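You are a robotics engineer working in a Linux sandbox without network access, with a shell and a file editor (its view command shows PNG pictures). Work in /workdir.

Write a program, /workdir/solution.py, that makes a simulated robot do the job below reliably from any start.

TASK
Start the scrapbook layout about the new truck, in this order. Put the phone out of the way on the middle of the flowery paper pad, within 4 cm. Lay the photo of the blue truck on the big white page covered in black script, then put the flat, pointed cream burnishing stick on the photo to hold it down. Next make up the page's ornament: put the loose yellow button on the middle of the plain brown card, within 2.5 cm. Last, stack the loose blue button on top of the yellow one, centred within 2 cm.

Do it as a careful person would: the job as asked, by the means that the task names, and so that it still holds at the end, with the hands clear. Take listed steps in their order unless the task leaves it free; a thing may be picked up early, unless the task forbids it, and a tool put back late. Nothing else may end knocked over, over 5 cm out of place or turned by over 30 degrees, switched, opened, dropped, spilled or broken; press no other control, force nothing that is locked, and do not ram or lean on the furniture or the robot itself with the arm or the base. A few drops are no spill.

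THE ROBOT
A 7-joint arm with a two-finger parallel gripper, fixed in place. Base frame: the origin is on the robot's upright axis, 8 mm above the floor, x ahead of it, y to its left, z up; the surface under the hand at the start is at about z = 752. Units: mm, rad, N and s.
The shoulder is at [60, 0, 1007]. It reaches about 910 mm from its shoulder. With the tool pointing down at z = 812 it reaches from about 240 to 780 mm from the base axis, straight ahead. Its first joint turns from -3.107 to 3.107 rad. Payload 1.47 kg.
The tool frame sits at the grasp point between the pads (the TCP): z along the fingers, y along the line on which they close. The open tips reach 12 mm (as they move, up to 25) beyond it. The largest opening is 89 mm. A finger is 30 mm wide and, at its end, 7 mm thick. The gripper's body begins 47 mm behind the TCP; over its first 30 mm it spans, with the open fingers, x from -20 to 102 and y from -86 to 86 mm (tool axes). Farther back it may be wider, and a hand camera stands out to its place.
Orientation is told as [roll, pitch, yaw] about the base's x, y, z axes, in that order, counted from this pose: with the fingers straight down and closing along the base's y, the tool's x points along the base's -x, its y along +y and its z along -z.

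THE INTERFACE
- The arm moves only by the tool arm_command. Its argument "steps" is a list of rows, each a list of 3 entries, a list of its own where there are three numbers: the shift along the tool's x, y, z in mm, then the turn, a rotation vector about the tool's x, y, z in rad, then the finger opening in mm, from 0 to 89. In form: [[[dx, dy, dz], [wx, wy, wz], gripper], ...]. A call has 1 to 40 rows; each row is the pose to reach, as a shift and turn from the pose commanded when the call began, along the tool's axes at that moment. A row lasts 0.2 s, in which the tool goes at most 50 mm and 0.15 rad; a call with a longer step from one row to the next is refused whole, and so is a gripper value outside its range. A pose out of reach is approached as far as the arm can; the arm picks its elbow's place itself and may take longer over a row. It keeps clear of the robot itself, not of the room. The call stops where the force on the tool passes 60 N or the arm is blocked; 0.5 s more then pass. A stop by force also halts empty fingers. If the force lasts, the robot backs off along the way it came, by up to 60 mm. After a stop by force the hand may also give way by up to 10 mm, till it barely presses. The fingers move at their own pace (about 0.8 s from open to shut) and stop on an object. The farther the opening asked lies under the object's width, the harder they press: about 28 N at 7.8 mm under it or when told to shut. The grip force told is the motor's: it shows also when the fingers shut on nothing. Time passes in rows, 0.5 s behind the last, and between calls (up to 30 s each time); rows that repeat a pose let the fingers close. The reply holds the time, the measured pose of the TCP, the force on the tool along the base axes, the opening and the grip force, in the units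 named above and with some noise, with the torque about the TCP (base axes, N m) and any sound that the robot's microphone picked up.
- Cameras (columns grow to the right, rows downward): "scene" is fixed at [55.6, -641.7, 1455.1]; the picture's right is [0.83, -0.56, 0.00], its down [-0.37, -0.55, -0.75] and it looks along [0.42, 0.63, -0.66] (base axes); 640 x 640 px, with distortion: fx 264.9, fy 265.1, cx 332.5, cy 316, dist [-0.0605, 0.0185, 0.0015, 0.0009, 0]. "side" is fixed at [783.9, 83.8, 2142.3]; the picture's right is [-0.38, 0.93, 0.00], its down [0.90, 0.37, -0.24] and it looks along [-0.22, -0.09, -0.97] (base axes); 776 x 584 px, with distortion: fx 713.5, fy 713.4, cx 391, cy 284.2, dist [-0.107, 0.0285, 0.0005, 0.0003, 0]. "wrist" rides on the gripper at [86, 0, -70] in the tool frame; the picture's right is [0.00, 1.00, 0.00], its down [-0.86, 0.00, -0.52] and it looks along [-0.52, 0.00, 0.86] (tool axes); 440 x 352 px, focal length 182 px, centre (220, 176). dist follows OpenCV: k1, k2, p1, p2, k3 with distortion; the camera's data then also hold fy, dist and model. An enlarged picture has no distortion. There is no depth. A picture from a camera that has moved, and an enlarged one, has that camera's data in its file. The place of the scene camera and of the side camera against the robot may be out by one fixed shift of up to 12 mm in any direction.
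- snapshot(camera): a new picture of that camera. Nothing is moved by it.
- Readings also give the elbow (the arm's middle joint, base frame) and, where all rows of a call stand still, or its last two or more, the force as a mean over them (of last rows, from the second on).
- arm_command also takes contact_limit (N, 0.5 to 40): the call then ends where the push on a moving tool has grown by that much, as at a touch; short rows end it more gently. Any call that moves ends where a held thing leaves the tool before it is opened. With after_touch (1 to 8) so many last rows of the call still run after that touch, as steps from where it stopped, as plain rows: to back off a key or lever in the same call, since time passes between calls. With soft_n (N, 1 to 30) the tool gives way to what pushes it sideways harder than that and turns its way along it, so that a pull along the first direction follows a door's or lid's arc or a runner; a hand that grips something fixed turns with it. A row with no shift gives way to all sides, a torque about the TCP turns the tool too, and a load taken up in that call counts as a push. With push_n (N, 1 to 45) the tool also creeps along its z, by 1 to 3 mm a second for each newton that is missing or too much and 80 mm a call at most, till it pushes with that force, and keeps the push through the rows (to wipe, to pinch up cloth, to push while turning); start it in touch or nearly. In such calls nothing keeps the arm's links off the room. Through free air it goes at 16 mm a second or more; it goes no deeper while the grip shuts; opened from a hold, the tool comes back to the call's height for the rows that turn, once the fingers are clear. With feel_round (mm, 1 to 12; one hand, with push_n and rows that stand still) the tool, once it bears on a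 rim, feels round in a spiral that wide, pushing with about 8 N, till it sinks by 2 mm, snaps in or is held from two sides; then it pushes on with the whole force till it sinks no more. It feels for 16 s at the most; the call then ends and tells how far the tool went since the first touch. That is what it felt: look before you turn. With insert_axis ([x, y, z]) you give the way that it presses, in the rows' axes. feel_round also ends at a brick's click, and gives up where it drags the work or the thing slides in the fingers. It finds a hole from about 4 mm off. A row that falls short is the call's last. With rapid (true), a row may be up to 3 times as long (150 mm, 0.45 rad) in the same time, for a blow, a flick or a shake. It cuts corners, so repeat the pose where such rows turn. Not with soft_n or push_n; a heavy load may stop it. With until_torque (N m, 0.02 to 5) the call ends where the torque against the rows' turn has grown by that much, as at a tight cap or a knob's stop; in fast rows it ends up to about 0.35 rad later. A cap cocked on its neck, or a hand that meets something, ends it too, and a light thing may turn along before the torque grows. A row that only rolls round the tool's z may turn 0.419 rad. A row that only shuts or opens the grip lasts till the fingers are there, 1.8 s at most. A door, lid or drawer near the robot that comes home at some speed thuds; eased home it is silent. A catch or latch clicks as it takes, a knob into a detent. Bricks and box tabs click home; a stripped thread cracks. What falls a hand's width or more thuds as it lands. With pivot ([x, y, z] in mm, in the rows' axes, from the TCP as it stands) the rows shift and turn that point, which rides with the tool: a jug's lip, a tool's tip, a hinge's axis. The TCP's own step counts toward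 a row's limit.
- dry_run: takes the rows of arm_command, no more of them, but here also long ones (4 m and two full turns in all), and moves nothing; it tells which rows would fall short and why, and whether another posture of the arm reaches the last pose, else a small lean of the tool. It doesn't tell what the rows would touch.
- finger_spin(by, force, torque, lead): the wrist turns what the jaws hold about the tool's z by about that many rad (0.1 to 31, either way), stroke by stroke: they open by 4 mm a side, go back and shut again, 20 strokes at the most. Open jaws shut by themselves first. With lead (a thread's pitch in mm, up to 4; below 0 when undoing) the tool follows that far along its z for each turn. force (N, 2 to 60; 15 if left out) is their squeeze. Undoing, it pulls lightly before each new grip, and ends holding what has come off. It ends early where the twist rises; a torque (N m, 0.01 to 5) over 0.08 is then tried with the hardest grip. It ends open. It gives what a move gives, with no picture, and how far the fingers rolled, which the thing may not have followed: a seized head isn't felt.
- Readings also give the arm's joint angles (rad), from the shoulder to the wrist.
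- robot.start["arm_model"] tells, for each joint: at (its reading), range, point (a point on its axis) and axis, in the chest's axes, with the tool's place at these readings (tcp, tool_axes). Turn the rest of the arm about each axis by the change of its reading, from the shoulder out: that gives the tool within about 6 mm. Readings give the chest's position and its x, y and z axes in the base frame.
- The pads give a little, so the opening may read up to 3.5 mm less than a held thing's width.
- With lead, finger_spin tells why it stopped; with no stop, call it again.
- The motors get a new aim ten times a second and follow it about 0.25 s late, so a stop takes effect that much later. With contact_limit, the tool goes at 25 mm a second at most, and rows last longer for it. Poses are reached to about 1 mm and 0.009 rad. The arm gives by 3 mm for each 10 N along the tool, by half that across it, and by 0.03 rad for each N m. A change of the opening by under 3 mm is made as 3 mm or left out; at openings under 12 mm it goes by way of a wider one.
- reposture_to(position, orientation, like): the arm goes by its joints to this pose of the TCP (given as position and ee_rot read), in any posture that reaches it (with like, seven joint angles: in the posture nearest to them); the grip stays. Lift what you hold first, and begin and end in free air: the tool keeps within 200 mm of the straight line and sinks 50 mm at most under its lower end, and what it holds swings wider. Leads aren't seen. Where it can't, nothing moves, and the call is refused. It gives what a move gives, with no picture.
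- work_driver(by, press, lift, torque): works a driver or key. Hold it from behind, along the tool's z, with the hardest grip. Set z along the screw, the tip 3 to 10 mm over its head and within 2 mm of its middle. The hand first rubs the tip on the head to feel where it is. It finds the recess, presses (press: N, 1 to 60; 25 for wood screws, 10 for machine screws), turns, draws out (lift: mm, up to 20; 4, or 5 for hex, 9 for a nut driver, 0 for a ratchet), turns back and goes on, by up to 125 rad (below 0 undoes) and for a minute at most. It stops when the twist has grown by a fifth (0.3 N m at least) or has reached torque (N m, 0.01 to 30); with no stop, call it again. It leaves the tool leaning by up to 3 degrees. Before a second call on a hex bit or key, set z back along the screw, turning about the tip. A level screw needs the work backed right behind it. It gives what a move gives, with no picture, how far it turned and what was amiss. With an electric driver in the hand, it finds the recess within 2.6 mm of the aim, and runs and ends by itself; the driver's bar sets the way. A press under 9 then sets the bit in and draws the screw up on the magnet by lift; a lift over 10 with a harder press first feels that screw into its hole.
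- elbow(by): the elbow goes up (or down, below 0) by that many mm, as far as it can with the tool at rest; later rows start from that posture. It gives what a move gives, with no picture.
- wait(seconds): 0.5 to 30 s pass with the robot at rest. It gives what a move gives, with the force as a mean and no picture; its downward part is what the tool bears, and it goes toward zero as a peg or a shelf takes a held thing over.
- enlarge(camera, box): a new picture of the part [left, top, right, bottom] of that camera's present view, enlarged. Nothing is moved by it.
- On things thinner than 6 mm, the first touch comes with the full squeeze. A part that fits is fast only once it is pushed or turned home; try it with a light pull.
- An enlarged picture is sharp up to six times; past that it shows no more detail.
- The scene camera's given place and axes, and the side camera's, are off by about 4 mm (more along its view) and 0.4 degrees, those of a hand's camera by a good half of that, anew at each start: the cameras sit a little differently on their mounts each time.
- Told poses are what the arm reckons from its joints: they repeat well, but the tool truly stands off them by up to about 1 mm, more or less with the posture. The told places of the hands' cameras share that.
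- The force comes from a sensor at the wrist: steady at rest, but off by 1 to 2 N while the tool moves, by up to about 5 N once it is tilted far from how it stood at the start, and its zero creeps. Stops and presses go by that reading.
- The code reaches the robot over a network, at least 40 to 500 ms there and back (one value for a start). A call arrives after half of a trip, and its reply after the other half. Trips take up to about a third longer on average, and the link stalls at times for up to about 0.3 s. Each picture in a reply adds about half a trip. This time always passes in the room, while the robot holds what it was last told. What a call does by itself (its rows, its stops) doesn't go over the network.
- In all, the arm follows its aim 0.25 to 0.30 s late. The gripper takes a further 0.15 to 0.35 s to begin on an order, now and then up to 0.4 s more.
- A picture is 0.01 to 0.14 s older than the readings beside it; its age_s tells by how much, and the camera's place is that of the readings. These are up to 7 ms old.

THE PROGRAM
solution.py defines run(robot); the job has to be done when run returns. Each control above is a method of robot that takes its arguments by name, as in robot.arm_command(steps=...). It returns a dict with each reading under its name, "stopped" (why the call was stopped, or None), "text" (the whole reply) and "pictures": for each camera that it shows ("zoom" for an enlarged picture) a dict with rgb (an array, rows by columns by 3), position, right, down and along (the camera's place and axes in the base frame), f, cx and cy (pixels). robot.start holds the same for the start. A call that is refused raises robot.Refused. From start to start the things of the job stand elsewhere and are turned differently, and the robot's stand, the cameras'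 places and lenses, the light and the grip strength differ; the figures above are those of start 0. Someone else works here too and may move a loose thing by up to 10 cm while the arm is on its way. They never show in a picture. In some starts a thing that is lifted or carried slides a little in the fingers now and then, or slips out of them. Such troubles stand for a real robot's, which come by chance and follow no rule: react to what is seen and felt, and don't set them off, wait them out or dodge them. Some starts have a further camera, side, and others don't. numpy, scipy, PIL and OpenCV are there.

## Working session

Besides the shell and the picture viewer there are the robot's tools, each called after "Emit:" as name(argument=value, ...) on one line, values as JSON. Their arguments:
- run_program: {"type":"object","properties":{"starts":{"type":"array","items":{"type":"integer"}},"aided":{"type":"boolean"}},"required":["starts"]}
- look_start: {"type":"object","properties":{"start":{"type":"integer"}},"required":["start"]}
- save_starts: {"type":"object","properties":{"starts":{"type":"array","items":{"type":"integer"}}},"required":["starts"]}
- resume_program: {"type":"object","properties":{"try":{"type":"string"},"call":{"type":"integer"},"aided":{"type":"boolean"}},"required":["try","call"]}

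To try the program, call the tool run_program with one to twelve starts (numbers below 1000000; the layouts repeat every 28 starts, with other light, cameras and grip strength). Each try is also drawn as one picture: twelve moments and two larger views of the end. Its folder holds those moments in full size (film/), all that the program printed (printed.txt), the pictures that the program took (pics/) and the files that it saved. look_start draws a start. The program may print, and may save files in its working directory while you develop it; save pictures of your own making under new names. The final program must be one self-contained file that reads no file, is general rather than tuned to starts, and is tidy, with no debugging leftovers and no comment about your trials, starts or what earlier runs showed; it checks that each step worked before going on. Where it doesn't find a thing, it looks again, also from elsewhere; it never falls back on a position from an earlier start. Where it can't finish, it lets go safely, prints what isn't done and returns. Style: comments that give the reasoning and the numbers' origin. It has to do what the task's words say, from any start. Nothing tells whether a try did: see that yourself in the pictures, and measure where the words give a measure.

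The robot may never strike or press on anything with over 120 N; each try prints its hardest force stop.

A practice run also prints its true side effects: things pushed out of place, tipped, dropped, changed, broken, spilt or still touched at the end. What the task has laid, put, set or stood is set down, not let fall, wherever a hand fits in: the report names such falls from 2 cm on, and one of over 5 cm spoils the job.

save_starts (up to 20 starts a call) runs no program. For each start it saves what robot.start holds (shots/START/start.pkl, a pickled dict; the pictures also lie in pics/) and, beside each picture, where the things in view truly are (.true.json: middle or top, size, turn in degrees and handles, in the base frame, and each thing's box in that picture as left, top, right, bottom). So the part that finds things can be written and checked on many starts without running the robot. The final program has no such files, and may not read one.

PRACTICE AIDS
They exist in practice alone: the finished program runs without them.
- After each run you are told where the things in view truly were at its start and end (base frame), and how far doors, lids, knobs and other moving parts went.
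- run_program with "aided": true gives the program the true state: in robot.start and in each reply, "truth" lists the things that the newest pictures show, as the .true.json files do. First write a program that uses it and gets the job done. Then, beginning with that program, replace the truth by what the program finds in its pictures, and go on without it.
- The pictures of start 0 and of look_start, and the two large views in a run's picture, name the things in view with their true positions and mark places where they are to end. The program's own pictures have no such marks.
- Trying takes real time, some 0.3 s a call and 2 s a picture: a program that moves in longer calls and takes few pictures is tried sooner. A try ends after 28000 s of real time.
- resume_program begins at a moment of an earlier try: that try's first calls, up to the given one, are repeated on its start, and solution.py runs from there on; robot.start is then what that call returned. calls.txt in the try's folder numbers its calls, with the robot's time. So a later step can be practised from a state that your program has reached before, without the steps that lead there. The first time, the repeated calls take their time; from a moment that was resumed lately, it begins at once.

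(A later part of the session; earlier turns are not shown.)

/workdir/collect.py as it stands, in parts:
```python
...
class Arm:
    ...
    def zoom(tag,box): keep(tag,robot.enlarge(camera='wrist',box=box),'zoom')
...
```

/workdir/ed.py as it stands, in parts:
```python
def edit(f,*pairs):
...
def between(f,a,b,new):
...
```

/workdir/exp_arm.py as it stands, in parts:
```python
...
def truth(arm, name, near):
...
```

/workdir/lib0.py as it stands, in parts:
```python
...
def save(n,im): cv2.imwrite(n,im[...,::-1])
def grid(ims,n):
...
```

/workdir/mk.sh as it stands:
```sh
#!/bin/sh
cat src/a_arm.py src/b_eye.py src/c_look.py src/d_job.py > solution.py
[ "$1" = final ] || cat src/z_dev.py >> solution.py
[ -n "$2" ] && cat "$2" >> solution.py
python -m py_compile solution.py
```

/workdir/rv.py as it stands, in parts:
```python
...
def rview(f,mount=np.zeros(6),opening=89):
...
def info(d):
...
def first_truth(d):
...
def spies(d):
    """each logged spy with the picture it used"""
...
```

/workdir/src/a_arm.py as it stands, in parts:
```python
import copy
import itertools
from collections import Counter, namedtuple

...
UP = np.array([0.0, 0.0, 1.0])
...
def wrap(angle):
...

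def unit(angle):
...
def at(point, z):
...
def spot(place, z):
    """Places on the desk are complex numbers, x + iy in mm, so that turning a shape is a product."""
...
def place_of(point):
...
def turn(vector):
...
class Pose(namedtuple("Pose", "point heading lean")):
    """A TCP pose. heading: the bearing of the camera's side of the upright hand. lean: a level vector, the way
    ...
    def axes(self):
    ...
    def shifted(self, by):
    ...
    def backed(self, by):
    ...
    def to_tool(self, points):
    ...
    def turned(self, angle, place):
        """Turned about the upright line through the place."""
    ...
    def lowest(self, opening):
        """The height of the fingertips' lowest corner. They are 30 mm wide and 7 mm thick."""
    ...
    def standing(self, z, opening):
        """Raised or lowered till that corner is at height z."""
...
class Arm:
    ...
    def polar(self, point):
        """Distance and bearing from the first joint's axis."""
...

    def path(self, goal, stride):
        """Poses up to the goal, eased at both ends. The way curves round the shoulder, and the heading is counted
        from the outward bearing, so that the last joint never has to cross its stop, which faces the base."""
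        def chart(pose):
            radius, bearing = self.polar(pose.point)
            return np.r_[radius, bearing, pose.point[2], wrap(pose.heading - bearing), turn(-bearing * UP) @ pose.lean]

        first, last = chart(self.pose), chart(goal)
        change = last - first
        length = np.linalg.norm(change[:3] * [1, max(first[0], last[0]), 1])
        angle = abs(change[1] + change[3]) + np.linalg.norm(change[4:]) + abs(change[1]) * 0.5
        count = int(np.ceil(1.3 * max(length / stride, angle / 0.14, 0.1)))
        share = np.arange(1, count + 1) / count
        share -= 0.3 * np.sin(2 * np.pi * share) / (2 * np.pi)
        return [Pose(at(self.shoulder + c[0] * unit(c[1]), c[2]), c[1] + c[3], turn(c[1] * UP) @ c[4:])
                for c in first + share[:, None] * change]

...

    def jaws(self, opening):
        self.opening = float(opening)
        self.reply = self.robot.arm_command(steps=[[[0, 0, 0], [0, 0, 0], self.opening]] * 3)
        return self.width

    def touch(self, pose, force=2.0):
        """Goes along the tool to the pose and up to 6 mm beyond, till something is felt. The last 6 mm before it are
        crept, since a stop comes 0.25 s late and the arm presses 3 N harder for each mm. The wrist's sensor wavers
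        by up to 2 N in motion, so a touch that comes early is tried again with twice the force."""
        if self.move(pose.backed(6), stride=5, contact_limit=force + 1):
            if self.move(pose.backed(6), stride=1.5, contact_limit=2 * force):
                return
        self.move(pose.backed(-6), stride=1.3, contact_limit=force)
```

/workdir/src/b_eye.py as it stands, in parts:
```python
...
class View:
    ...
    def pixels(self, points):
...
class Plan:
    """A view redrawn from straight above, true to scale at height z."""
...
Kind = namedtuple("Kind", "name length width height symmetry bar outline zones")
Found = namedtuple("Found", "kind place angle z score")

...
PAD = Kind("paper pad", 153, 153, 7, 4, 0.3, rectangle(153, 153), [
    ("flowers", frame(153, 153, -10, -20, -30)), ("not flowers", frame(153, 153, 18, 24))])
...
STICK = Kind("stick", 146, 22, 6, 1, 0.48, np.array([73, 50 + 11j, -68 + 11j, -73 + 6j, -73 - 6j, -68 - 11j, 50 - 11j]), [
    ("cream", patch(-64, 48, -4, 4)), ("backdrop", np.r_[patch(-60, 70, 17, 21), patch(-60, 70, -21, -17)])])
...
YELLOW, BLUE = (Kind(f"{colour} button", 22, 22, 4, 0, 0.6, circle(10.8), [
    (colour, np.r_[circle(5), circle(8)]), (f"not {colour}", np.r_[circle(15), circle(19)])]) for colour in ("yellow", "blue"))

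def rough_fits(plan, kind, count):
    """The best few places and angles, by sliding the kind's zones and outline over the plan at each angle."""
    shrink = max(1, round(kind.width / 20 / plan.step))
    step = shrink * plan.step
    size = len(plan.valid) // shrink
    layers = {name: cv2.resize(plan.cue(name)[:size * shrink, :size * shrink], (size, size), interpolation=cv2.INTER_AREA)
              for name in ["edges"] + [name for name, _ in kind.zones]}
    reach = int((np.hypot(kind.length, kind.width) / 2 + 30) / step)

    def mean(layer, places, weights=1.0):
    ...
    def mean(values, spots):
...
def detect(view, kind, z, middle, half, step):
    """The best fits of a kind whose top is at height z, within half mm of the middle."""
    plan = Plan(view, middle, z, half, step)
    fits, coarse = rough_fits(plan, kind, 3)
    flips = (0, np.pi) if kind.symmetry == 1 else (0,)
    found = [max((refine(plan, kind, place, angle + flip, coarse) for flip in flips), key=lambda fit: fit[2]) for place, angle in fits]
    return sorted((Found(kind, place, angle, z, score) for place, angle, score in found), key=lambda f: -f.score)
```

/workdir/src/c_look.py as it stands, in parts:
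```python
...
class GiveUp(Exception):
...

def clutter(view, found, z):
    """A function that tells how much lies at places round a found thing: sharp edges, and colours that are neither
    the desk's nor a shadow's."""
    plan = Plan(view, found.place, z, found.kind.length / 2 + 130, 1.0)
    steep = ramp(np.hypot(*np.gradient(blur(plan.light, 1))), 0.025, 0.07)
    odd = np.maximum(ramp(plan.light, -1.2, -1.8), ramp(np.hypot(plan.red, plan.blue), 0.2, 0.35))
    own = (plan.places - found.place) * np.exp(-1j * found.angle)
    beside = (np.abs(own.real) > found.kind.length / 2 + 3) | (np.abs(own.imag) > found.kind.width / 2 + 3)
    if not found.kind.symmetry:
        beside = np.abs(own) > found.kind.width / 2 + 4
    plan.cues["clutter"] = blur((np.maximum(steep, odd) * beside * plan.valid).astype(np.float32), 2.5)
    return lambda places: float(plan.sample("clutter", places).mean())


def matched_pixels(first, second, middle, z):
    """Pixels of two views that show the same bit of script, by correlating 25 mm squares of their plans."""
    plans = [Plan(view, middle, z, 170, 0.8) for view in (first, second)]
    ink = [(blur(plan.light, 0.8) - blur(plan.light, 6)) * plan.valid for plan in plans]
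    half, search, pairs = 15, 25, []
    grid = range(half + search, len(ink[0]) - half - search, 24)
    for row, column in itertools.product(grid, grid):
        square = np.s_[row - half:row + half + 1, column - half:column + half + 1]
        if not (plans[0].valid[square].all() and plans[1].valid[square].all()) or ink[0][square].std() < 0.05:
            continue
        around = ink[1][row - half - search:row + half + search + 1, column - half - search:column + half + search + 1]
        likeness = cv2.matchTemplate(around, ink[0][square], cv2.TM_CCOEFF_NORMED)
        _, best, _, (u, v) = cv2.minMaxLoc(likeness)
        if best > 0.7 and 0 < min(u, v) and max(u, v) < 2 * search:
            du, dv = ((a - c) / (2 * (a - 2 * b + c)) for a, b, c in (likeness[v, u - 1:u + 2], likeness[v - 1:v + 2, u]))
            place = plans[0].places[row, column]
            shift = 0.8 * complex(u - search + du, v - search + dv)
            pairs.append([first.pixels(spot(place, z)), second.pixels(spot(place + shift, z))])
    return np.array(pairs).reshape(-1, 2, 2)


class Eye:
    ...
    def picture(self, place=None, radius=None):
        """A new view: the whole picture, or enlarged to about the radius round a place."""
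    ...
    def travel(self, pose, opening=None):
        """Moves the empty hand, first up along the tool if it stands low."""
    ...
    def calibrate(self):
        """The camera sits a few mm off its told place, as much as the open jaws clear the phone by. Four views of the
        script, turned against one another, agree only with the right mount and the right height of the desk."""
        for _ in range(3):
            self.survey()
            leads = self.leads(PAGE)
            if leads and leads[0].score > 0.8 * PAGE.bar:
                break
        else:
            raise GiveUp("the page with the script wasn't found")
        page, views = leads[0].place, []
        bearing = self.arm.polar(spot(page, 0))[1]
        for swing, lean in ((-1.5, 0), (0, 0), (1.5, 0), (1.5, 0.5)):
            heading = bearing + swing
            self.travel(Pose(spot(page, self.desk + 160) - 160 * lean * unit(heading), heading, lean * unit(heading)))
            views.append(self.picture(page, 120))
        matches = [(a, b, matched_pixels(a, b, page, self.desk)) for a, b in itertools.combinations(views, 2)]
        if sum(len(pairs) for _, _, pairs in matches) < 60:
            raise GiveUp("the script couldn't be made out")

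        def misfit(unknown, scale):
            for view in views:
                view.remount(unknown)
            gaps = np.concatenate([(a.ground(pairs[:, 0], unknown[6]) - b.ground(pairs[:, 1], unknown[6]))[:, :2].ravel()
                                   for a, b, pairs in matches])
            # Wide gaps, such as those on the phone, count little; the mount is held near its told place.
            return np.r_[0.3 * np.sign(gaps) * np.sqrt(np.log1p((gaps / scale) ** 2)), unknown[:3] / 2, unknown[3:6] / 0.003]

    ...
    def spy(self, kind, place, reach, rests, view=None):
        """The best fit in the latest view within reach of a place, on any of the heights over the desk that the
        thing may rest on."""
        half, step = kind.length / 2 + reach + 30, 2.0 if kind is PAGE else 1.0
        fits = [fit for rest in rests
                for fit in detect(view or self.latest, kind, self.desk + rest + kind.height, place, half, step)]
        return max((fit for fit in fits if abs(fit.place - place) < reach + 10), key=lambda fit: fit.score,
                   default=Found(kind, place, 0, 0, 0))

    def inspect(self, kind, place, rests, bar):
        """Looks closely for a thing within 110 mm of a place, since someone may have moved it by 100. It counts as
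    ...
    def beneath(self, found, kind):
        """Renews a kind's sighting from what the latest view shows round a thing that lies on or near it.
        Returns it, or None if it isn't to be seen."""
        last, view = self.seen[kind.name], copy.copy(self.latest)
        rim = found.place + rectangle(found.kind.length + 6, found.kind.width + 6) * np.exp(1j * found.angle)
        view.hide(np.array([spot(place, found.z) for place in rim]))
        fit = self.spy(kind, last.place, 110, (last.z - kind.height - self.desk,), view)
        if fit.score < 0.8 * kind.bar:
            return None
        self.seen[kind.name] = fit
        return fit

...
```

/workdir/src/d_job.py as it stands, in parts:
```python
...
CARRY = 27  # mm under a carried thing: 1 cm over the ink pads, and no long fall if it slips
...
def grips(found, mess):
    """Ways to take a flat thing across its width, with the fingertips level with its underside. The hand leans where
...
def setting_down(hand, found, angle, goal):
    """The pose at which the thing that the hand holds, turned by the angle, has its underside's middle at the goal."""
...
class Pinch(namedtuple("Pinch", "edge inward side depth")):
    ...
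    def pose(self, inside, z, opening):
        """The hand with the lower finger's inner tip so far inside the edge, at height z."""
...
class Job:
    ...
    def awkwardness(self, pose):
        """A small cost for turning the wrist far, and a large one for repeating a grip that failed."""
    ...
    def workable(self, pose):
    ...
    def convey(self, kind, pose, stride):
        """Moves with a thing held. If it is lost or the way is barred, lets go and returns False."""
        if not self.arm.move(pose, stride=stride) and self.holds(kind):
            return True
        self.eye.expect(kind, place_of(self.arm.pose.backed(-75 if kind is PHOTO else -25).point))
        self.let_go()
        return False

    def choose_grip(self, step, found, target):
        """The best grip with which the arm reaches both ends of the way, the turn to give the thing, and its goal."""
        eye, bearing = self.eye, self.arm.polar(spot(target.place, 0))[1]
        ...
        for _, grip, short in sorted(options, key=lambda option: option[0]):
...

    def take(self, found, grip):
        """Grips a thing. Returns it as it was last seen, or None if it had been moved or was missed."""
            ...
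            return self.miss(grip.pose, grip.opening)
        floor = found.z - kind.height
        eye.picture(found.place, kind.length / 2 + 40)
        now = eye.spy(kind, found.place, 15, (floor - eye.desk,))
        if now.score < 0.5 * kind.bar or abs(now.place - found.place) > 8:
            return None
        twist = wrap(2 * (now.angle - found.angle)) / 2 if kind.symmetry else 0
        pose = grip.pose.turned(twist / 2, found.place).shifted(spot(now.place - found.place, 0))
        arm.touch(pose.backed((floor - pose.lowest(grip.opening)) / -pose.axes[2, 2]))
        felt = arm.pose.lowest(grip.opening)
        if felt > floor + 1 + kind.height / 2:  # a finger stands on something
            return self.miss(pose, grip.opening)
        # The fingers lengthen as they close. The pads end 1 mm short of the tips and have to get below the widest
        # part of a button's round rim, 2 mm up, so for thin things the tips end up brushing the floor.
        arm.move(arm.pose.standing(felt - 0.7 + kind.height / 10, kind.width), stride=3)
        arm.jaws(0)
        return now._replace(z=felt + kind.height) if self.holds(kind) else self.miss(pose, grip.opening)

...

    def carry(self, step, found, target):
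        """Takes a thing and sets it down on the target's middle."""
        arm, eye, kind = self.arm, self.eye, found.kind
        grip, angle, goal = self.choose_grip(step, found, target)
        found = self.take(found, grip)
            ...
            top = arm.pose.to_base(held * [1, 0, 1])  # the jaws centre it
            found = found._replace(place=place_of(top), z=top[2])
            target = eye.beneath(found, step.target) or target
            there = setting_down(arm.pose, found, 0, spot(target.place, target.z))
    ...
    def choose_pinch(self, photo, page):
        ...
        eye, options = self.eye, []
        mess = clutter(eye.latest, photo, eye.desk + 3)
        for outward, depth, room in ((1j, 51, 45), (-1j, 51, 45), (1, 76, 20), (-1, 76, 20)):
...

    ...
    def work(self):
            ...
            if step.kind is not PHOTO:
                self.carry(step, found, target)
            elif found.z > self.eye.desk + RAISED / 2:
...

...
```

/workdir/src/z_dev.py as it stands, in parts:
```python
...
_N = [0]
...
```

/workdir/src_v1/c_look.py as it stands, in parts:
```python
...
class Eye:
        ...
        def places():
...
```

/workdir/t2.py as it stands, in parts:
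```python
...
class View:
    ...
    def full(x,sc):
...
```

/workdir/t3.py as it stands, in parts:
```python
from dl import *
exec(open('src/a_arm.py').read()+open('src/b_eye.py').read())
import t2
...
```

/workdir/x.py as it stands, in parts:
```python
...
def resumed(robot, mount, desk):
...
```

View /workdir/v/a.png

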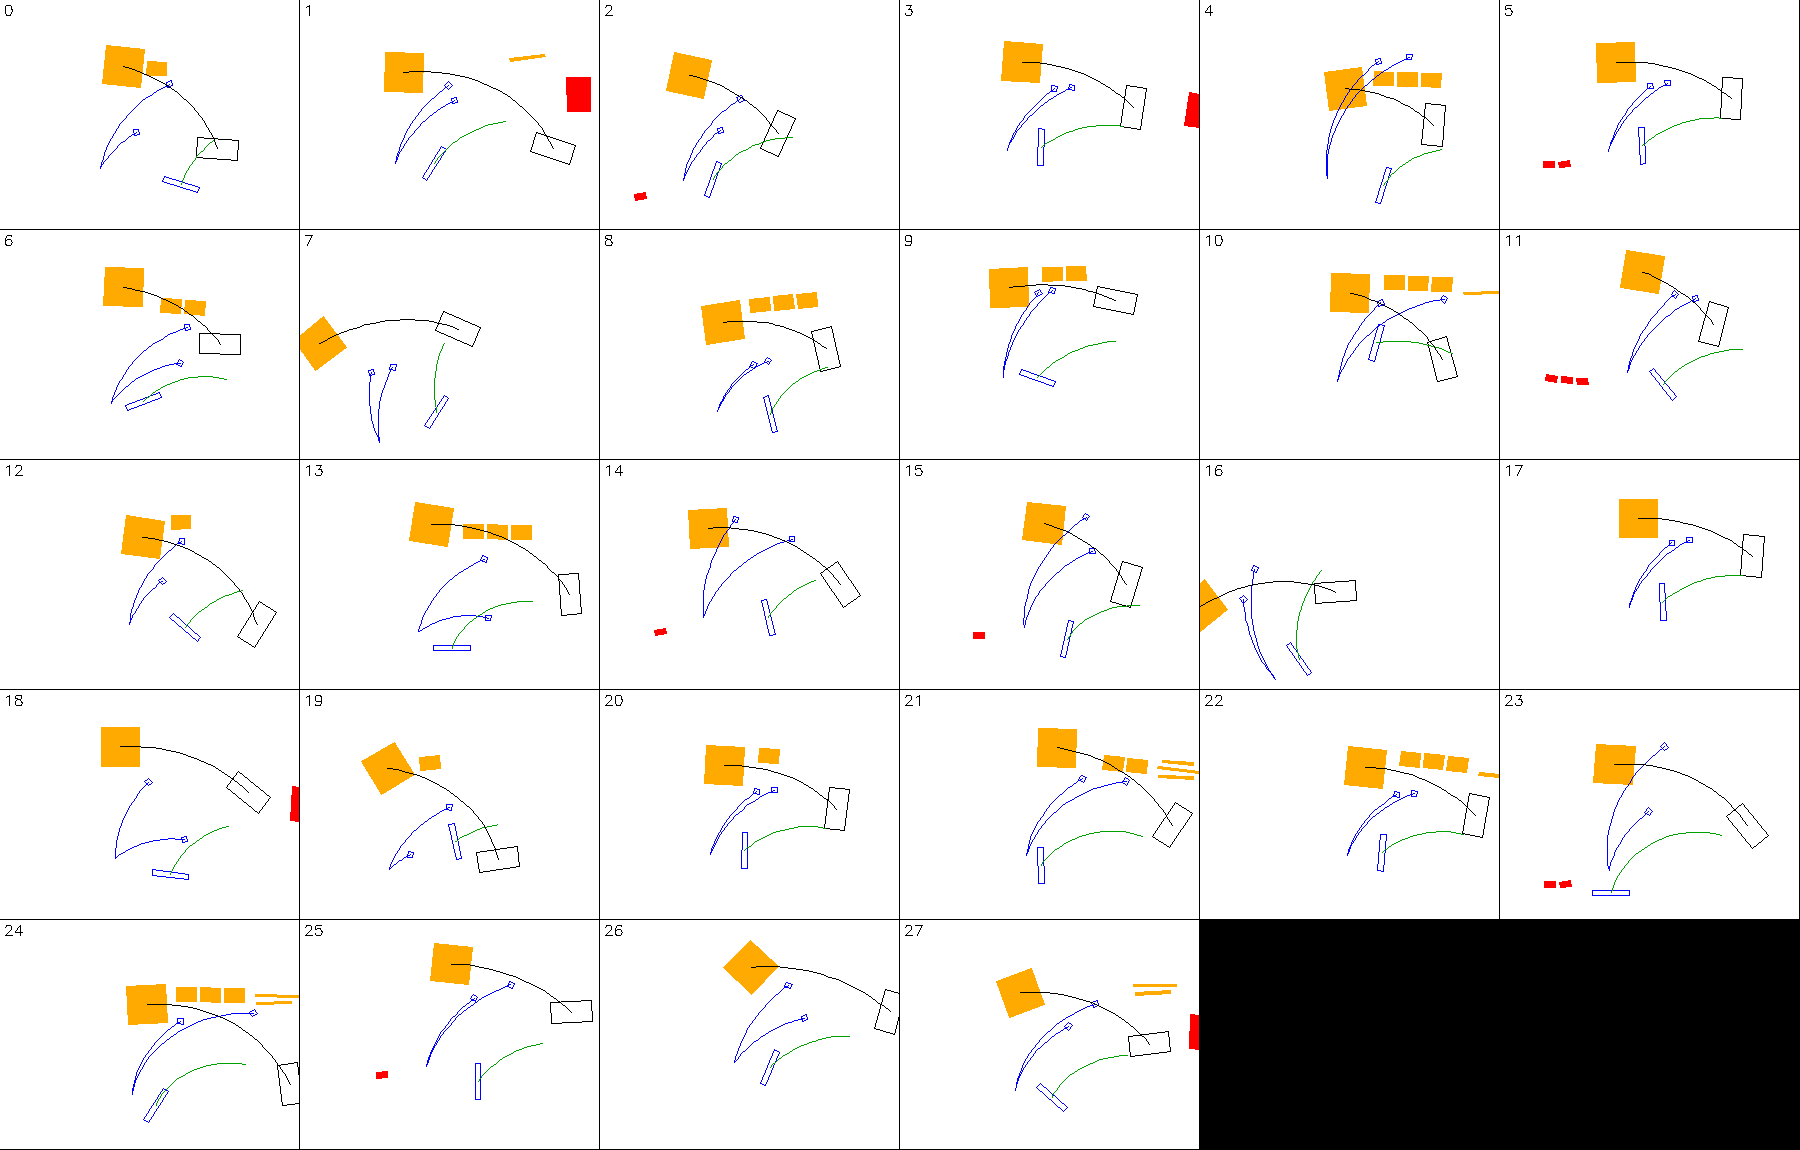

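```bash
cd /workdir && cp -r src src_v2 && python - <<'EOF'
from ed import *
between('src/a_arm.py','    def path(self','    def jaws(','''    def path(self, start, goal, stride, level):
        """Poses up to the goal, eased at both ends. The way curves round the shoulder, and the heading is counted
        from the outward bearing, so that the last joint never has to cross its stop, which faces the base. The lean
        turns with the bearing, which keeps it in reach, or with the heading, which keeps a held thing level."""
        def chart(pose):
            radius, bearing = self.polar(pose.point)
            swing = wrap(pose.heading - bearing)
            return np.r_[radius, bearing, pose.point[2], swing, turn(-(bearing + level * swing) * UP) @ pose.lean]

        first, last = chart(start), chart(goal)
        change = last - first
        length = np.linalg.norm(change[:3] * [1, max(first[0], last[0]), 1])
        angle = abs(change[1] + change[3]) + np.linalg.norm(change[4:]) + abs(change[1]) * 0.5
        count = int(np.ceil(1.3 * max(length / stride, angle / 0.14, 0.1)))
        share = np.arange(1, count + 1) / count
        share -= 0.3 * np.sin(2 * np.pi * share) / (2 * np.pi)
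        return [Pose(at(self.shoulder + radius * unit(bearing), z), bearing + swing, turn((bearing + level * swing) * UP) @ lean)
                for radius, bearing, z, swing, *lean in first + share[:, None] * change]

    def move(self, goal, opening=None, stride=45.0, level=False, **options):
        """Moves to the goal by at most stride mm a row. Returns why the move stopped early, or None."""
        if opening is not None:
            self.opening = float(opening)
        return self.follow(self.path(self.pose, goal, stride, level), **options)

    def follow(self, poses, **options):
        for first in range(0, len(poses), 40):
            here = self.pose
            rows = [[here.to_tool(pose.point).tolist(), Rotation.from_matrix(here.axes.T @ pose.axes).as_rotvec().tolist(),
                     self.opening] for pose in poses[first:first + 40]]
            self.reply = self.robot.arm_command(steps=rows, **options)
            if self.reply["stopped"]:
                return self.reply["stopped"]
        return None

''')
edit('src/b_eye.py','"kind place angle z score")','"kind place angle z score view")',
'''    plan = Plan(view, middle, z, half, step)
    fits, coarse''','''    # A button's rim is rounded, so its outline is seen at half its height.
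    plan = Plan(view, middle, z if kind.symmetry else z - kind.height / 2, half, step)
    fits, coarse''','Found(kind, place, angle, z, score)','Found(kind, place, angle, z, score, view)')
edit('src/c_look.py','def clutter(view, found, z):','def clutter(found, z):','Plan(view, found.place, z, found.kind.length','Plan(found.view, found.place, z, found.kind.length',
'default=Found(kind, place, 0, 0, 0))','default=Found(kind, place, 0, 0, 0, None))',
'Four views of the\n        script, turned against one another,','Five views of the\n        script, turned and shifted against one another,',
'''        for swing, lean in ((-1.5, 0), (0, 0), (1.5, 0), (1.5, 0.5)):
            heading = bearing + swing
            self.travel(Pose(spot(page, self.desk + 160) - 160 * lean * unit(heading), heading, lean * unit(heading)))''',
'''        for height, swing, lean in ((280, -1.5, 0), (160, -1.5, 0), (160, 0, 0), (160, 1.5, 0), (160, 1.5, 0.5)):
            slant = lean * unit(bearing + swing)
            self.travel(Pose(spot(page, self.desk + height) - height * slant, bearing + swing, slant))''',
'unknown[:3] / 2, unknown[3:6] / 0.003]','unknown[:3] / [2, 2, 4], unknown[3:6] / 0.003]',
'copy.copy(self.latest)','copy.copy(found.view)','from what the latest view shows round a thing that lies on or near it.','from what is seen round a thing that was found on or near it.',
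'''def matched_pixels(''','''def crossing(first, second):
    """The height at which the lines of sight of two sightings pass closest, the place there, and their distance."""
    slopes = [(place_of(fit.view.origin) - fit.place) / (fit.view.origin[2] - fit.z) for fit in (first, second)]
    gap = second.place + slopes[1] * (first.z - second.z) - first.place
    rise = (gap / (slopes[0] - slopes[1])).real
    return first.z + rise, first.place + slopes[0] * rise, abs(gap - (slopes[0] - slopes[1]) * rise)


def matched_pixels(''')
edit('src/d_job.py','clutter(eye.latest, photo,','clutter(photo,','self.arm.move(pose, stride=stride) and','self.arm.move(pose, stride=stride, level=True) and',
'found = found._replace(place=place_of(top), z=top[2])','found = found._replace(place=place_of(top), z=top[2], view=eye.latest)')
between('src/d_job.py','    def choose_grip(','    def take(','''    def choose_grip(self, found, target, shorts):
        """The best grip with which the arm reaches all of the way, the turn to give the thing, and its goal."""
        arm, bearing = self.arm, self.arm.polar(spot(target.place, 0))[1]
        if found.kind is STICK:
            # Near the photo's diagonal it lies wholly on the photo and leaves some of the trees to be seen.
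            swings = wrap(target.angle - bearing + np.array([0.4, -0.4, np.pi + 0.4, np.pi - 0.4]))
        else:
            swings = (0, 0.6, -0.6, 1.5, -1.5, 2.6, -2.6)
        choice = grips(found, clutter(found, self.eye.desk + 6))
        costs = [grip.cost + self.awkwardness(grip.pose) for grip in choice]
        usable = functools.cache(lambda index: self.workable(choice[index].pose))
        options = itertools.product(range(len(choice)), shorts, swings)
        for index, short, swing in sorted(options, key=lambda option: costs[option[0]] + option[1] / 120 + 0.06 * abs(option[2])):
            if usable(index):
                hand, goal = choice[index].pose, spot(target.place - short * np.exp(1j * bearing), target.z)
                angle = bearing + swing - hand.heading
                there = setting_down(hand, found, angle, goal)
                if self.workable(there) and all(map(arm.reaches, arm.path(hand.backed(CARRY), there.backed(CARRY), 45, True)[::3])):
                    return choice[index], angle, goal
        raise GiveUp(f"the {found.kind.name} or the {target.kind.name} is out of reach")

''')
edit('src/d_job.py','def carry(self, step, found, target):','def carry(self, found, target, shorts=(0,)):','self.choose_grip(step, found, target)','self.choose_grip(found, target, shorts)',
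'target = eye.beneath(found, step.target) or target','target = eye.beneath(found, target.kind) or target','self.carry(step, found, target)','self.carry(found, target, step.shorts)')
edit('src/a_arm.py','import copy\n','import copy\nimport functools\n')
EOF
cat plan_test.py; cat exp_arm.py; python --version; python - <<'EOF'
import sys; sys.path.insert(0,'/workdir')
from lib0 import *
print({(t['name'],t.get('tilt')) for s in range(40) for t in truth(s) if t['name'] in('button','paper burnisher','phone')})
print([t for t in truth(0) if t['name'] in('paper pad','button','eraser')][:3])
EOF
```

```text
from lib0 import *
exec(''.join(open(f'src/{f}.py').read() for f in('a_arm','b_eye','c_look','d_job')))
import time
def yaw(t):
    if 'yaw' in t: return np.radians(t['yaw'])+(np.pi/2 if t['name']=='phone' else 0)
    c=np.array(t['own_corners']); e=c[2]-c[1]; return np.arctan2(e[1],e[0])
for s in range(28):
    class R: start=load(s)
    j=Job(R); T=truth(s); g=lambda n:[t for t in T if t['name']==n]
    z=g('script scrapbook page')[0]['centre'][2]; j.eye.desk=z
    F=lambda k,t:Found(k,complex(*t['centre'][:2]),yaw(t),z+k.height,1)
    page=F(PAGE,g('script scrapbook page')[0]); photo=F(PHOTO,g('truck photo')[0]); card=F(CARD,g('kraft card')[0]); out=[]; t0=time.time()
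    for f,t,sh in [(F(PHONE,g('phone')[0]),F(PAD,g('paper pad')[0]),20),(F(STICK,g('paper burnisher')[0]),photo._replace(place=page.place),0)]+[(F(YELLOW,b),card,0) for b in g('button')]:
        for gr in sorted(grips(f,lambda p:0),key=lambda gr:gr.cost+j.awkwardness(gr.pose)):
            th=j.workable(gr.pose) and j.set_down_pose(gr.pose,f,t,sh)
            if th:
                u=unit(gr.pose.heading); l=gr.pose.lean@u; r=np.cross(u,gr.pose.lean)[2]; of=(gr.pose.backed(-(tip_length(f.kind.width)-f.kind.height/2)).point-spot(f.place,0))@u
                short=abs(place_of(th.backed(-10).point)-t.place)
                if gr.cost>.01 or short>5: out.append(f"{f.kind.name[:5]} r{j.arm.polar(spot(f.place,0))[0]:.0f} l{l:.2f} ro{r:.2f} of{of:.0f} sh{short:.0f}")
                break
        else: out.append(f.kind.name+' NONE')
    clutter=lambda *a:(lambda p:0)
    p,go=j.choose_pinch(photo,page)
    print(s,out,'pinch',np.round(p.inward*np.exp(-1j*photo.angle),1),round(np.angle(go.inward/p.inward),1),round(time.time()-t0,1))

class _R:
    def __init__(s, r): s._r=r; s.start=dict({'arm_model': {'at': [0.79954, -0.52936, -0.01012, 2.57087, -0.00611, 1.10183, -2.34729], 'range': [[-3.05433, 3.05433], [-2.02458, 2.05949], [-3.05433, 3.05433], [-0.05236, 3.15905], [-3.05433, 3.05433], [-1.65806, 3.10669], [-3.05433, 3.05433]], 'point': [[60.0, 0.0, 0.0], [60.0, 0.0, 0.0], [-43.1, -106.1, 252.9], [-11.2, -74.0, 279.4], [227.9, 168.3, 193.2], [227.9, 168.3, 193.2], [281.1, 222.4, 96.1]], 'axis': [[0.0, 0.0, 1.0], [-0.717, 0.6971, 0.0], [-0.352, -0.3621, 0.8631], [-0.7109, 0.7033, 0.0051], [0.6252, 0.6353, -0.4534], [-0.7129, 0.7013, -0.0004], [-0.0009, -0.0015, -1.0]], 'slides': [False, False, False, False, False, False, False], 'tcp': [281.0, 222.1, -53.7], 'tool_axes': [[-1.0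, 0.0008, 0.0009], [0.0008, 1.0, -0.0015], [-0.0009, -0.0015, -1.0]]}, 'chest axes': [[1.0, 0.0, 0.0], [0.0, 1.0, 0.0], [0.0, 0.0, 1.0]], 'chest position': [0.1, 0.0, 1006.9]}, **r.start)
    def __getattr__(s,n): return getattr(s._r,n)
def truth(arm, name, near):
    return min((t for t in arm.reply["truth"] if t["name"]==name), key=lambda t: abs(place_of(t["centre"])-near))
def rel(arm, t):
    p=arm.pose; return np.round(p.axes.T@(np.array(t["centre"])-p.point),1).tolist()

def resumed(robot, mount, desk):
    r=_R(_Spy(robot)); a=r.wait(seconds=.5); b=r.snapshot(camera="wrist")
    r.start=dict(r.start, **a); r.start["pictures"]=b["pictures"]
    job=Job(r); job.eye.mount=np.array(mount)*[1,1,1,1e-3,1e-3,1e-3]; job.eye.desk=desk
    return job
Python 3.13.15
{('phone', 0), ('button', 0), ('paper burnisher', 0)}
[{'name': 'paper pad', 'centre': [753.0, 227.0, 755.0], 'size': [152.0, 154.0, 7.0], 'yaw': 84.0, 'tilt': 0, 'foot_top_z': [751.0, 758.0], 'box': [330, 274, 371, 290]}, {'name': 'button', 'centre': [684.0, 42.0, 753.0], 'size': [22.0, 21.0, 4.0], 'yaw': 18.0, 'tilt': 0, 'foot_top_z': [751.0, 755.0]}, {'name': 'button', 'centre': [491.0, 174.0, 753.0], 'size': [22.0, 21.0, 4.0], 'yaw': 8.0, 'tilt': 0, 'foot_top_z': [751.0, 755.0]}]
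```

```bash
cd /workdir && python - <<'EOF'
from ed import *
between('src/c_look.py','def crossing(','def matched_pixels(','')
edit('src/b_eye.py','''Found = namedtuple("Found", "kind place angle z score view")
''','',
'''def rough_fits(''','''class Found(namedtuple("Found", "kind place angle z score view")):
    """A sighting of a thing, made on the assumption that its top is at height z."""

    @property
    def slope(self):
        """How the line of sight moves over the desk for each mm of height."""
        return (place_of(self.view.origin) - self.place) / (self.view.origin[2] - self.z)

    def at_height(self, z):
        return self._replace(place=self.place + self.slope * (z - self.z), z=z)


def rough_fits(''')
between('src/d_job.py','        floor = found.z - kind.height\n','        arm.touch(pose.backed((floor','''        eye.picture(found.place, kind.length / 2 + 40)
        top = found.z
        now = eye.spy(kind, found.place, 15, (top - kind.height - eye.desk,))
        if now.score < 0.5 * kind.bar:
            return None
        if abs(now.place - found.place) > 3:  # more than the camera's error: parallax, as after a fall onto something
            top += ((now.place - found.place) / (found.slope - now.slope)).real
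            top = np.clip(top, eye.desk + kind.height, eye.desk + kind.height + 20)
        now, floor = now.at_height(top), top - kind.height
        if abs(now.place - found.at_height(top).place) > 8:
            return None
        twist = wrap(2 * (now.angle - found.angle)) / 2 if kind.symmetry else 0
        pose = grip.pose.turned(twist / 2, found.place).shifted(spot(now.place - found.place, top - found.z))
''')
edit('src/d_job.py','return now._replace(z=felt + kind.height) if','return now.at_height(felt + kind.height) if')
edit('src/a_arm.py','up to 6 mm beyond','up to 12 mm beyond','pose.backed(-6)','pose.backed(-12)')
EOF
cat > x1.py <<'EOF'
def run(robot):
    job=resumed(robot,[1.1,2.3,1.2,.7,-1.3,-1.],759.); arm,eye=job.arm,job.eye
    pad=eye.inspect(PAD,764+118j,(0,),.2)
    n=max((np.exp(1j*(pad.angle+k*np.pi/2)) for k in range(4)),key=lambda n:-n.imag)
    wall=pad.place+76.5*n-45*1j*n
    b=eye.inspect(YELLOW,602+26j,(0,),.5)
    eye.beneath=lambda *a:None
    job.carry(b,b._replace(place=wall+36*n,z=eye.desk))
    def P(u,z): return Pose(spot(wall+(u+15)*n,0),np.angle(-n),np.zeros(3)).standing(z,0)
    print(np.round(n,2),np.round(wall),job.workable(P(60,eye.desk)),job.workable(P(0,eye.desk)))
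    arm.move(P(55,eye.desk+40),0); arm.touch(P(55,eye.desk)); z0=arm.pose.lowest(0)
    arm.move(P(55,z0+1),stride=3)
    print('call',_N[0],z0,wall,n)
    def rep(s):
        t=truth(arm,'button',wall); p=truth(arm,'paper pad',wall)
        print(s,np.round((place_of(t['centre'])-wall)/n),t['centre'][2],t['tilt'],p['centre'][:2],end=' | ')
    for u,z in ((21,1),(19.5,4),(18,7),(15.5,10),(12.5,13),(9,15),(4,15),(0,15),(-6,14),(-14,13)):
        arm.move(P(u,z0+z),stride=3); rep((u,z))
    arm.move(arm.pose.backed(50)); rep('end'); eye.picture(wall,60)
EOF
cat exp_arm.py x1.py > x.py; ./mk.sh dev x.py; sed -n 117,122p runs/022_start10/calls.txt
```

```text
117 242.7 s arm_command
118 244.3 s arm_command
119 245.6 s arm_command
120 246.8 s arm_command
121 248.5 s arm_command
122 248.6 s enlarge
```

Emit:
resume_program(try="022_start10", call=119, aided=true)

```text
start 10: the program ran to its end; ended at 306 s after 40 calls; force stops 0; side effects: button yellow tipped; picture: runs/023_start10/film.png
truly, at the start (base frame, mm): phone middle [503.0, -249.0, 766.0], turned -75.0 degrees; paper pad middle [768.0, 119.0, 763.0], turned -92.0 degrees; truck photo middle [505.0, -45.0, 771.0], its own corners [[432.0, 10.0, 770.0], [426.0, -91.0, 770.0], [578.0, -101.0, 770.0], [584.0, 1.0, 770.0]], 100% lying open; script scrapbook page middle [525.0, -288.0, 760.0], its own corners [[378.0, -130.0, 760.0], [367.0, -435.0, 760.0], [672.0, -445.0, 760.0], [682.0, -141.0, 760.0]], 100% lying open; paper burnisher middle [569.0, 14.0, 763.0], turned -16.0 degrees; button middle [743.0, -256.0, 761.0], turned -38.0 degrees; kraft card middle [414.0, 169.0, 760.0], its own corners [[363.0, 206.0, 760.0], [363.0, 130.0, 760.0], [465.0, 131.0, 760.0],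 [464.0, 207.0, 760.0]], 100% lying open; button middle [729.0, -3.0, 761.0], turned 107.0 degrees; stamp cleaning pad lid middle [802.0, -248.0, 771.0], turned -92.0 degrees; stamp cleaning pad middle [802.0, -248.0, 766.0], turned -92.0 degrees; teal ink pad lid middle [806.0, -153.0, 771.0], turned -92.0 degrees; teal ink pad middle [806.0, -153.0, 766.0], turned -92.0 degrees; journaling pen middle [768.0, -406.0, 764.0], turned -89.0 degrees; black ink pad lid middle [810.0, -58.0, 771.0], turned -92.0 degrees; black ink pad middle [810.0, -58.0, 766.0], turned -92.0 degrees; pink dotted paper middle [575.0, 131.0, 761.0], its own corners [[495.0, 202.0, 761.0], [504.0, 50.0, 761.0], [656.0, 60.0, 761.0], [647.0, 212.0, 761.0]], 100% lying open
truly, at the end (base frame, mm): phone middle [766.0, 119.0, 772.0], turned -80.0 degrees; paper pad middle [768.0, 119.0, 763.0], turned -92.0 degrees; truck photo middle [527.0, -294.0, 760.0], its own corners [[451.0, -243.0, 760.0], [451.0, -344.0, 760.0], [603.0, -345.0, 760.0], [604.0, -243.0, 760.0]], 100% lying open; script scrapbook page middle [525.0, -289.0, 760.0], its own corners [[378.0, -132.0, 760.0], [367.0, -436.0, 760.0], [672.0, -447.0, 760.0], [682.0, -142.0, 760.0]], 100% lying open; paper burnisher middle [522.0, -290.0, 764.0], turned -23.0 degrees; button middle [713.0, 34.0, 761.0], turned 57.0 degrees; kraft card middle [414.0, 169.0, 760.0], its own corners [[363.0, 206.0, 760.0], [363.0, 130.0, 760.0], [465.0, 131.0, 760.0], [464.0, 207.0, 760.0]], 100% lying open; button middle [737.0, 4.0, 761.0], turned 110.0 degrees; paper pad's cover middle [766.0, 119.0, 766.0], turned to -0.0 degrees (shut 0.0, open 180.0); black ink pad lid middle [810.0, -58.0, 771.0], turned -92.0 degrees; black ink pad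 middle [810.0, -58.0, 766.0], turned -92.0 degrees; yellow check paper middle [588.0, 147.0, 760.0], its own corners [[521.0, 231.0, 760.0], [504.0, 79.0, 760.0], [655.0, 62.0, 760.0], [672.0, 214.0, 760.0]], 100% lying open; green sprig paper middle [582.0, 139.0, 760.0], its own corners [[507.0, 217.0, 760.0], [504.0, 64.0, 760.0], [656.0, 61.0, 760.0], [660.0, 213.0, 760.0]], 100% lying open; pink dotted paper middle [575.0, 131.0, 761.0], its own corners [[495.0, 202.0, 761.0], [504.0, 50.0, 761.0], [656.0, 60.0, 761.0], [647.0, 212.0, 761.0]], 100% lying open; teal ink pad lid middle [806.0, -153.0, 771.0], turned -92.0 degrees; teal ink pad middle [806.0, -153.0, 766.0], turned -92.0 degrees
truly, parts that move: embossing crank turns from 0 (shut) to 1440 (open) degrees: 0 at the start, 0 to 0 on the way, 0 at the end; paper pad's cover turns from 0 (shut) to 180 (open) degrees: -0 at the start, -0 to -0 on the way, -0 at the end; punch lever turns from 0 (shut) to 12 (open) degrees: -0 at the start, -0 to -0 on the way, -0 at the end; embossing folder's lid turns from 0 (shut) to 110 (open) degrees: -0 at the start, -0 to -0 on the way, -0 at the end; embossing folder slides from 0 (shut) to 200 (open) mm: 0 at the start, 0 to 0 on the way, 0 at the end
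(-0.02-1j) (716+42j) True True
call 28 758.8870621712474 (716.2866195409995+42.32170199921218j) (-0.02005406749422819-0.9997988969672535j)
(21, 1) (9-2j) 761.0 180 [768.0, 119.0] | (19.5, 4) (8-3j) 761.0 180 [768.0, 119.0] | (18, 7) (8-3j) 761.0 180 [768.0, 119.0] | (15.5, 10) (8-3j) 761.0 180 [768.0, 119.0] | (12.5, 13) (8-3j) 761.0 180 [768.0, 119.0] | (9, 15) (8-3j) 761.0 180 [768.0, 119.0] | (4, 15) (8-3j) 761.0 180 [768.0, 119.0] | (0, 15) (8-3j) 761.0 180 [768.0, 119.0] | (-6, 14) (8-3j) 761.0 180 [768.0, 119.0] | (-14, 13) (8-3j) 761.0 180 [768.0, 119.0] | end (8-3j) 761.0 180 [768.0, 119.0] |
```

```bash
cd /workdir && tail -3 runs/023_start10/calls.txt; cat > x1.py <<'EOF'
def run(robot):
    job=resumed(robot,[1.1,2.3,1.2,.7,-1.3,-1.],759.); arm,eye=job.arm,job.eye
    n=-.03-1j; wall=713+45j; z0=758.9
    def P(u,z): return Pose(spot(wall+(u+15)*n,0),np.angle(-n),np.zeros(3)).standing(z,0)
    def rep(s):
        t=truth(arm,'button',wall); p=truth(arm,'paper pad',wall)
        print(s,np.round((place_of(t['centre'])-wall)/n),t['centre'][2],t['tilt'],p['centre'][1],arm.reply['contact_force'][1:],end=' | ')
    arm.move(P(27,z0+30),0); arm.move(P(27,z0+1),stride=5)
    for u,z in ((20,1),(19,4),(17.5,7),(15,10),(12,13),(8,15),(3,15),(-6,14),(-14,13)):
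        arm.move(P(u,z0+z),stride=3); rep((u,z))
    arm.move(arm.pose.backed(50)); rep('end'); eye.picture(wall,60)
EOF
cat exp_arm.py x1.py > x.py; ./mk.sh dev x.py
```

```text
157 304.8 s arm_command
158 305.8 s arm_command
159 305.8 s enlarge
```

Emit:
resume_program(try="023_start10", call=158, aided=true)

```text
start 10: the program ran to its end; ended at 322 s after 15 calls; force stops 0; side effects: button yellow tipped; picture: runs/024_start10/film.png
truly, at the start (base frame, mm): phone middle [503.0, -249.0, 766.0], turned -75.0 degrees; paper pad middle [768.0, 119.0, 763.0], turned -92.0 degrees; truck photo middle [505.0, -45.0, 771.0], its own corners [[432.0, 10.0, 770.0], [426.0, -91.0, 770.0], [578.0, -101.0, 770.0], [584.0, 1.0, 770.0]], 100% lying open; script scrapbook page middle [525.0, -288.0, 760.0], its own corners [[378.0, -130.0, 760.0], [367.0, -435.0, 760.0], [672.0, -445.0, 760.0], [682.0, -141.0, 760.0]], 100% lying open; paper burnisher middle [569.0, 14.0, 763.0], turned -16.0 degrees; button middle [743.0, -256.0, 761.0], turned -38.0 degrees; kraft card middle [414.0, 169.0, 760.0], its own corners [[363.0, 206.0, 760.0], [363.0, 130.0, 760.0], [465.0, 131.0, 760.0], [464.0, 207.0, 760.0]], 100% lying open; button middle [729.0, -3.0, 761.0], turned 107.0 degrees; stamp cleaning pad lid middle [802.0, -248.0, 771.0], turned -92.0 degrees; stamp cleaning pad middle [802.0, -248.0, 766.0], turned -92.0 degrees; teal ink pad lid middle [806.0, -153.0, 771.0], turned -92.0 degrees; teal ink pad middle [806.0, -153.0, 766.0], turned -92.0 degrees; journaling pen middle [768.0, -406.0, 764.0], turned -89.0 degrees; black ink pad lid middle [810.0, -58.0, 771.0], turned -92.0 degrees; black ink pad middle [810.0, -58.0, 766.0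], turned -92.0 degrees; pink dotted paper middle [575.0, 131.0, 761.0], its own corners [[495.0, 202.0, 761.0], [504.0, 50.0, 761.0], [656.0, 60.0, 761.0], [647.0, 212.0, 761.0]], 100% lying open
truly, at the end (base frame, mm): phone middle [771.0, 139.0, 772.0], turned -93.0 degrees; paper pad middle [773.0, 139.0, 763.0], turned -105.0 degrees; truck photo middle [527.0, -294.0, 760.0], its own corners [[451.0, -243.0, 760.0], [451.0, -344.0, 760.0], [603.0, -345.0, 760.0], [604.0, -243.0, 760.0]], 100% lying open; script scrapbook page middle [525.0, -289.0, 760.0], its own corners [[378.0, -132.0, 760.0], [367.0, -436.0, 760.0], [672.0, -447.0, 760.0], [682.0, -142.0, 760.0]], 100% lying open; paper burnisher middle [522.0, -290.0, 764.0], turned -23.0 degrees; button middle [707.0, 60.0, 761.0], turned 97.0 degrees; kraft card middle [414.0, 169.0, 760.0], its own corners [[363.0, 206.0, 760.0], [363.0, 130.0, 760.0], [465.0, 131.0, 760.0], [464.0, 207.0, 760.0]], 100% lying open; button middle [734.0, 9.0, 761.0], turned 109.0 degrees; phone side key middle [798.0, 97.0, 773.0], slid to -0.0 (shut 0.0, open 1.0); paper pad's cover middle [771.0, 140.0, 766.0], turned to -0.0 degrees (shut 0.0, open 180.0); black ink pad lid middle [810.0, -58.0, 771.0], turned -92.0 degrees; black ink pad middle [810.0, -58.0, 766.0], turned -92.0 degrees; yellow check paper middle [588.0, 147.0, 760.0], its own corners [[521.0, 231.0, 760.0], [504.0, 79.0, 760.0], [655.0, 62.0, 760.0], [672.0, 214.0, 760.0]], 100% lying open; green sprig paper middle [582.0, 139.0, 760.0], its own corners [[507.0, 217.0, 760.0], [504.0, 64.0, 760.0], [656.0, 61.0, 760.0], [660.0, 213.0, 760.0]], 100% lying open; pink dotted paper middle [575.0, 131.0, 761.0], its own corners [[495.0, 202.0, 761.0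], [504.0, 50.0, 761.0], [656.0, 60.0, 761.0], [647.0, 212.0, 761.0]], 100% lying open; teal ink pad lid middle [806.0, -153.0, 771.0], turned -92.0 degrees
truly, parts that move: paper pad's cover turns from 0 (shut) to 180 (open) degrees: -0 at the start, -0 to -0 on the way, -0 at the end; embossing crank turns from 0 (shut) to 1440 (open) degrees: 0 at the start, 0 to 0 on the way, 0 at the end; punch lever turns from 0 (shut) to 12 (open) degrees: -0 at the start, -0 to -0 on the way, -0 at the end; phone side key slides from 0 (shut) to 1 (open) mm: -0 at the start, -0 to -0 on the way, -0 at the end
(20, 1) (9+2j) 762.0 179 120.0 [-1.2, -0.2] | (19, 4) (9+2j) 763.0 171 120.0 [-0.7, -0.1] | (17.5, 7) (6+2j) 765.0 165 122.0 [-1.0, -0.2] | (15, 10) (5+2j) 767.0 154 122.0 [-0.9, 0.4] | (12, 13) (2+2j) 768.0 148 123.0 [-1.1, 0.3] | (8, 15) (-2+1j) 769.0 147 126.0 [-0.5, 0.1] | (3, 15) (-7-0j) 769.0 145 129.0 [-1.1, 0.3] | (-6, 14) (-15-1j) 768.0 148 134.0 [-0.7, 0.1] | (-14, 13) (-24-4j) 768.0 150 139.0 [-1.2, 0.3] | end (-15-6j) 761.0 180 139.0 [-0.2, -0.4] |
```

```bash
cd /workdir && grep -h "truth eraser" runs/0[12][92]*/log.txt | head -14; cat > t21.py <<'EOF'
from rv import *
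ims=[]
for d in sorted(glob.glob('runs/0[12][92]*')):
    L=open(d+'/log.txt').read(); t=re.findall(r'^#(\d+) +truth eraser (\[.*?\]) (\S+)',L,re.M)
    if not t or not glob.glob(d+'/pics/*zoom.png'): continue
    m,z=info(d); c=complex(*eval(t[-1][1])[:2]); best=None
    for s in spies(d):
        if s['kind'].name in('stick','card','yellow button','blue button'):
            v=rview(s['f'],m); p=Plan(v,c,z+11,70,.5); k=p.valid.mean()
            if best is None or k>best[0]: best=k,p,v
    k,p,v=best; px=v.pixels(np.dstack([p.places.real,p.places.imag,np.full(p.places.shape,z+11)])).astype(np.float32)
    ims.append(cv2.remap(v.rgb,px,None,cv2.INTER_LINEAR)); i=np.abs(p.places-c)<6
    print(d[9:],np.round(c-first_truth(d)['truck photo'][0]),t[-1][2],np.round([p.light[i].mean(),p.red[i].mean(),p.blue[i].mean()],2))
save('v/a.png',grid(ims,5))
EOF
python t21.py
```

```text
#65    truth eraser [499.0, 100.0, 758.0] 3.0 0
#65    truth eraser [425.0, 166.0, 772.0] 6.0 0
#65    truth eraser [402.0, 77.0, 760.0] 1.0 0
#65    truth eraser [540.0, -34.0, 769.0] -3.0 0
#65    truth eraser [385.0, 308.0, 764.0] 41.0 0
#65    truth eraser [416.0, 52.0, 766.0] 6.0 0
#70    truth eraser [425.0, 166.0, 772.0] 6.0 0
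#69    truth eraser [419.0, 187.0, 769.0] 5.0 0
#70    truth eraser [402.0, 77.0, 760.0] 1.0 0
#70    truth eraser [385.0, 308.0, 764.0] 41.0 0
#70    truth eraser [484.0, 138.0, 767.0] 5.0 0
#69    truth eraser [505.0, -45.0, 765.0] -2.0 0
#69    truth eraser [503.0, 80.0, 774.0] -3.0 0
#102    truth eraser [401.0, -1.0, 769.0] -1.0 0
start19 0j 6.0 [-0.77  0.45 -0.89]
start2 0j 5.0 [-0.37  0.48 -0.57]
start23 0j 1.0 [-1.05  0.62 -1.21]
start7 0j 41.0 [-0.48  0.5  -0.7 ]
start1 1j 5.0 [-0.36  0.46 -0.52]
start10 0j -2.0 [-0.83  0.57 -1.39]
start3 5j -3.0 [-0.67  0.42 -0.75]
start4 (1+4j) -1.0 [-0.84  0.64 -0.72]
start6 1j -4.0 [-0.61  0.41 -0.56]
```

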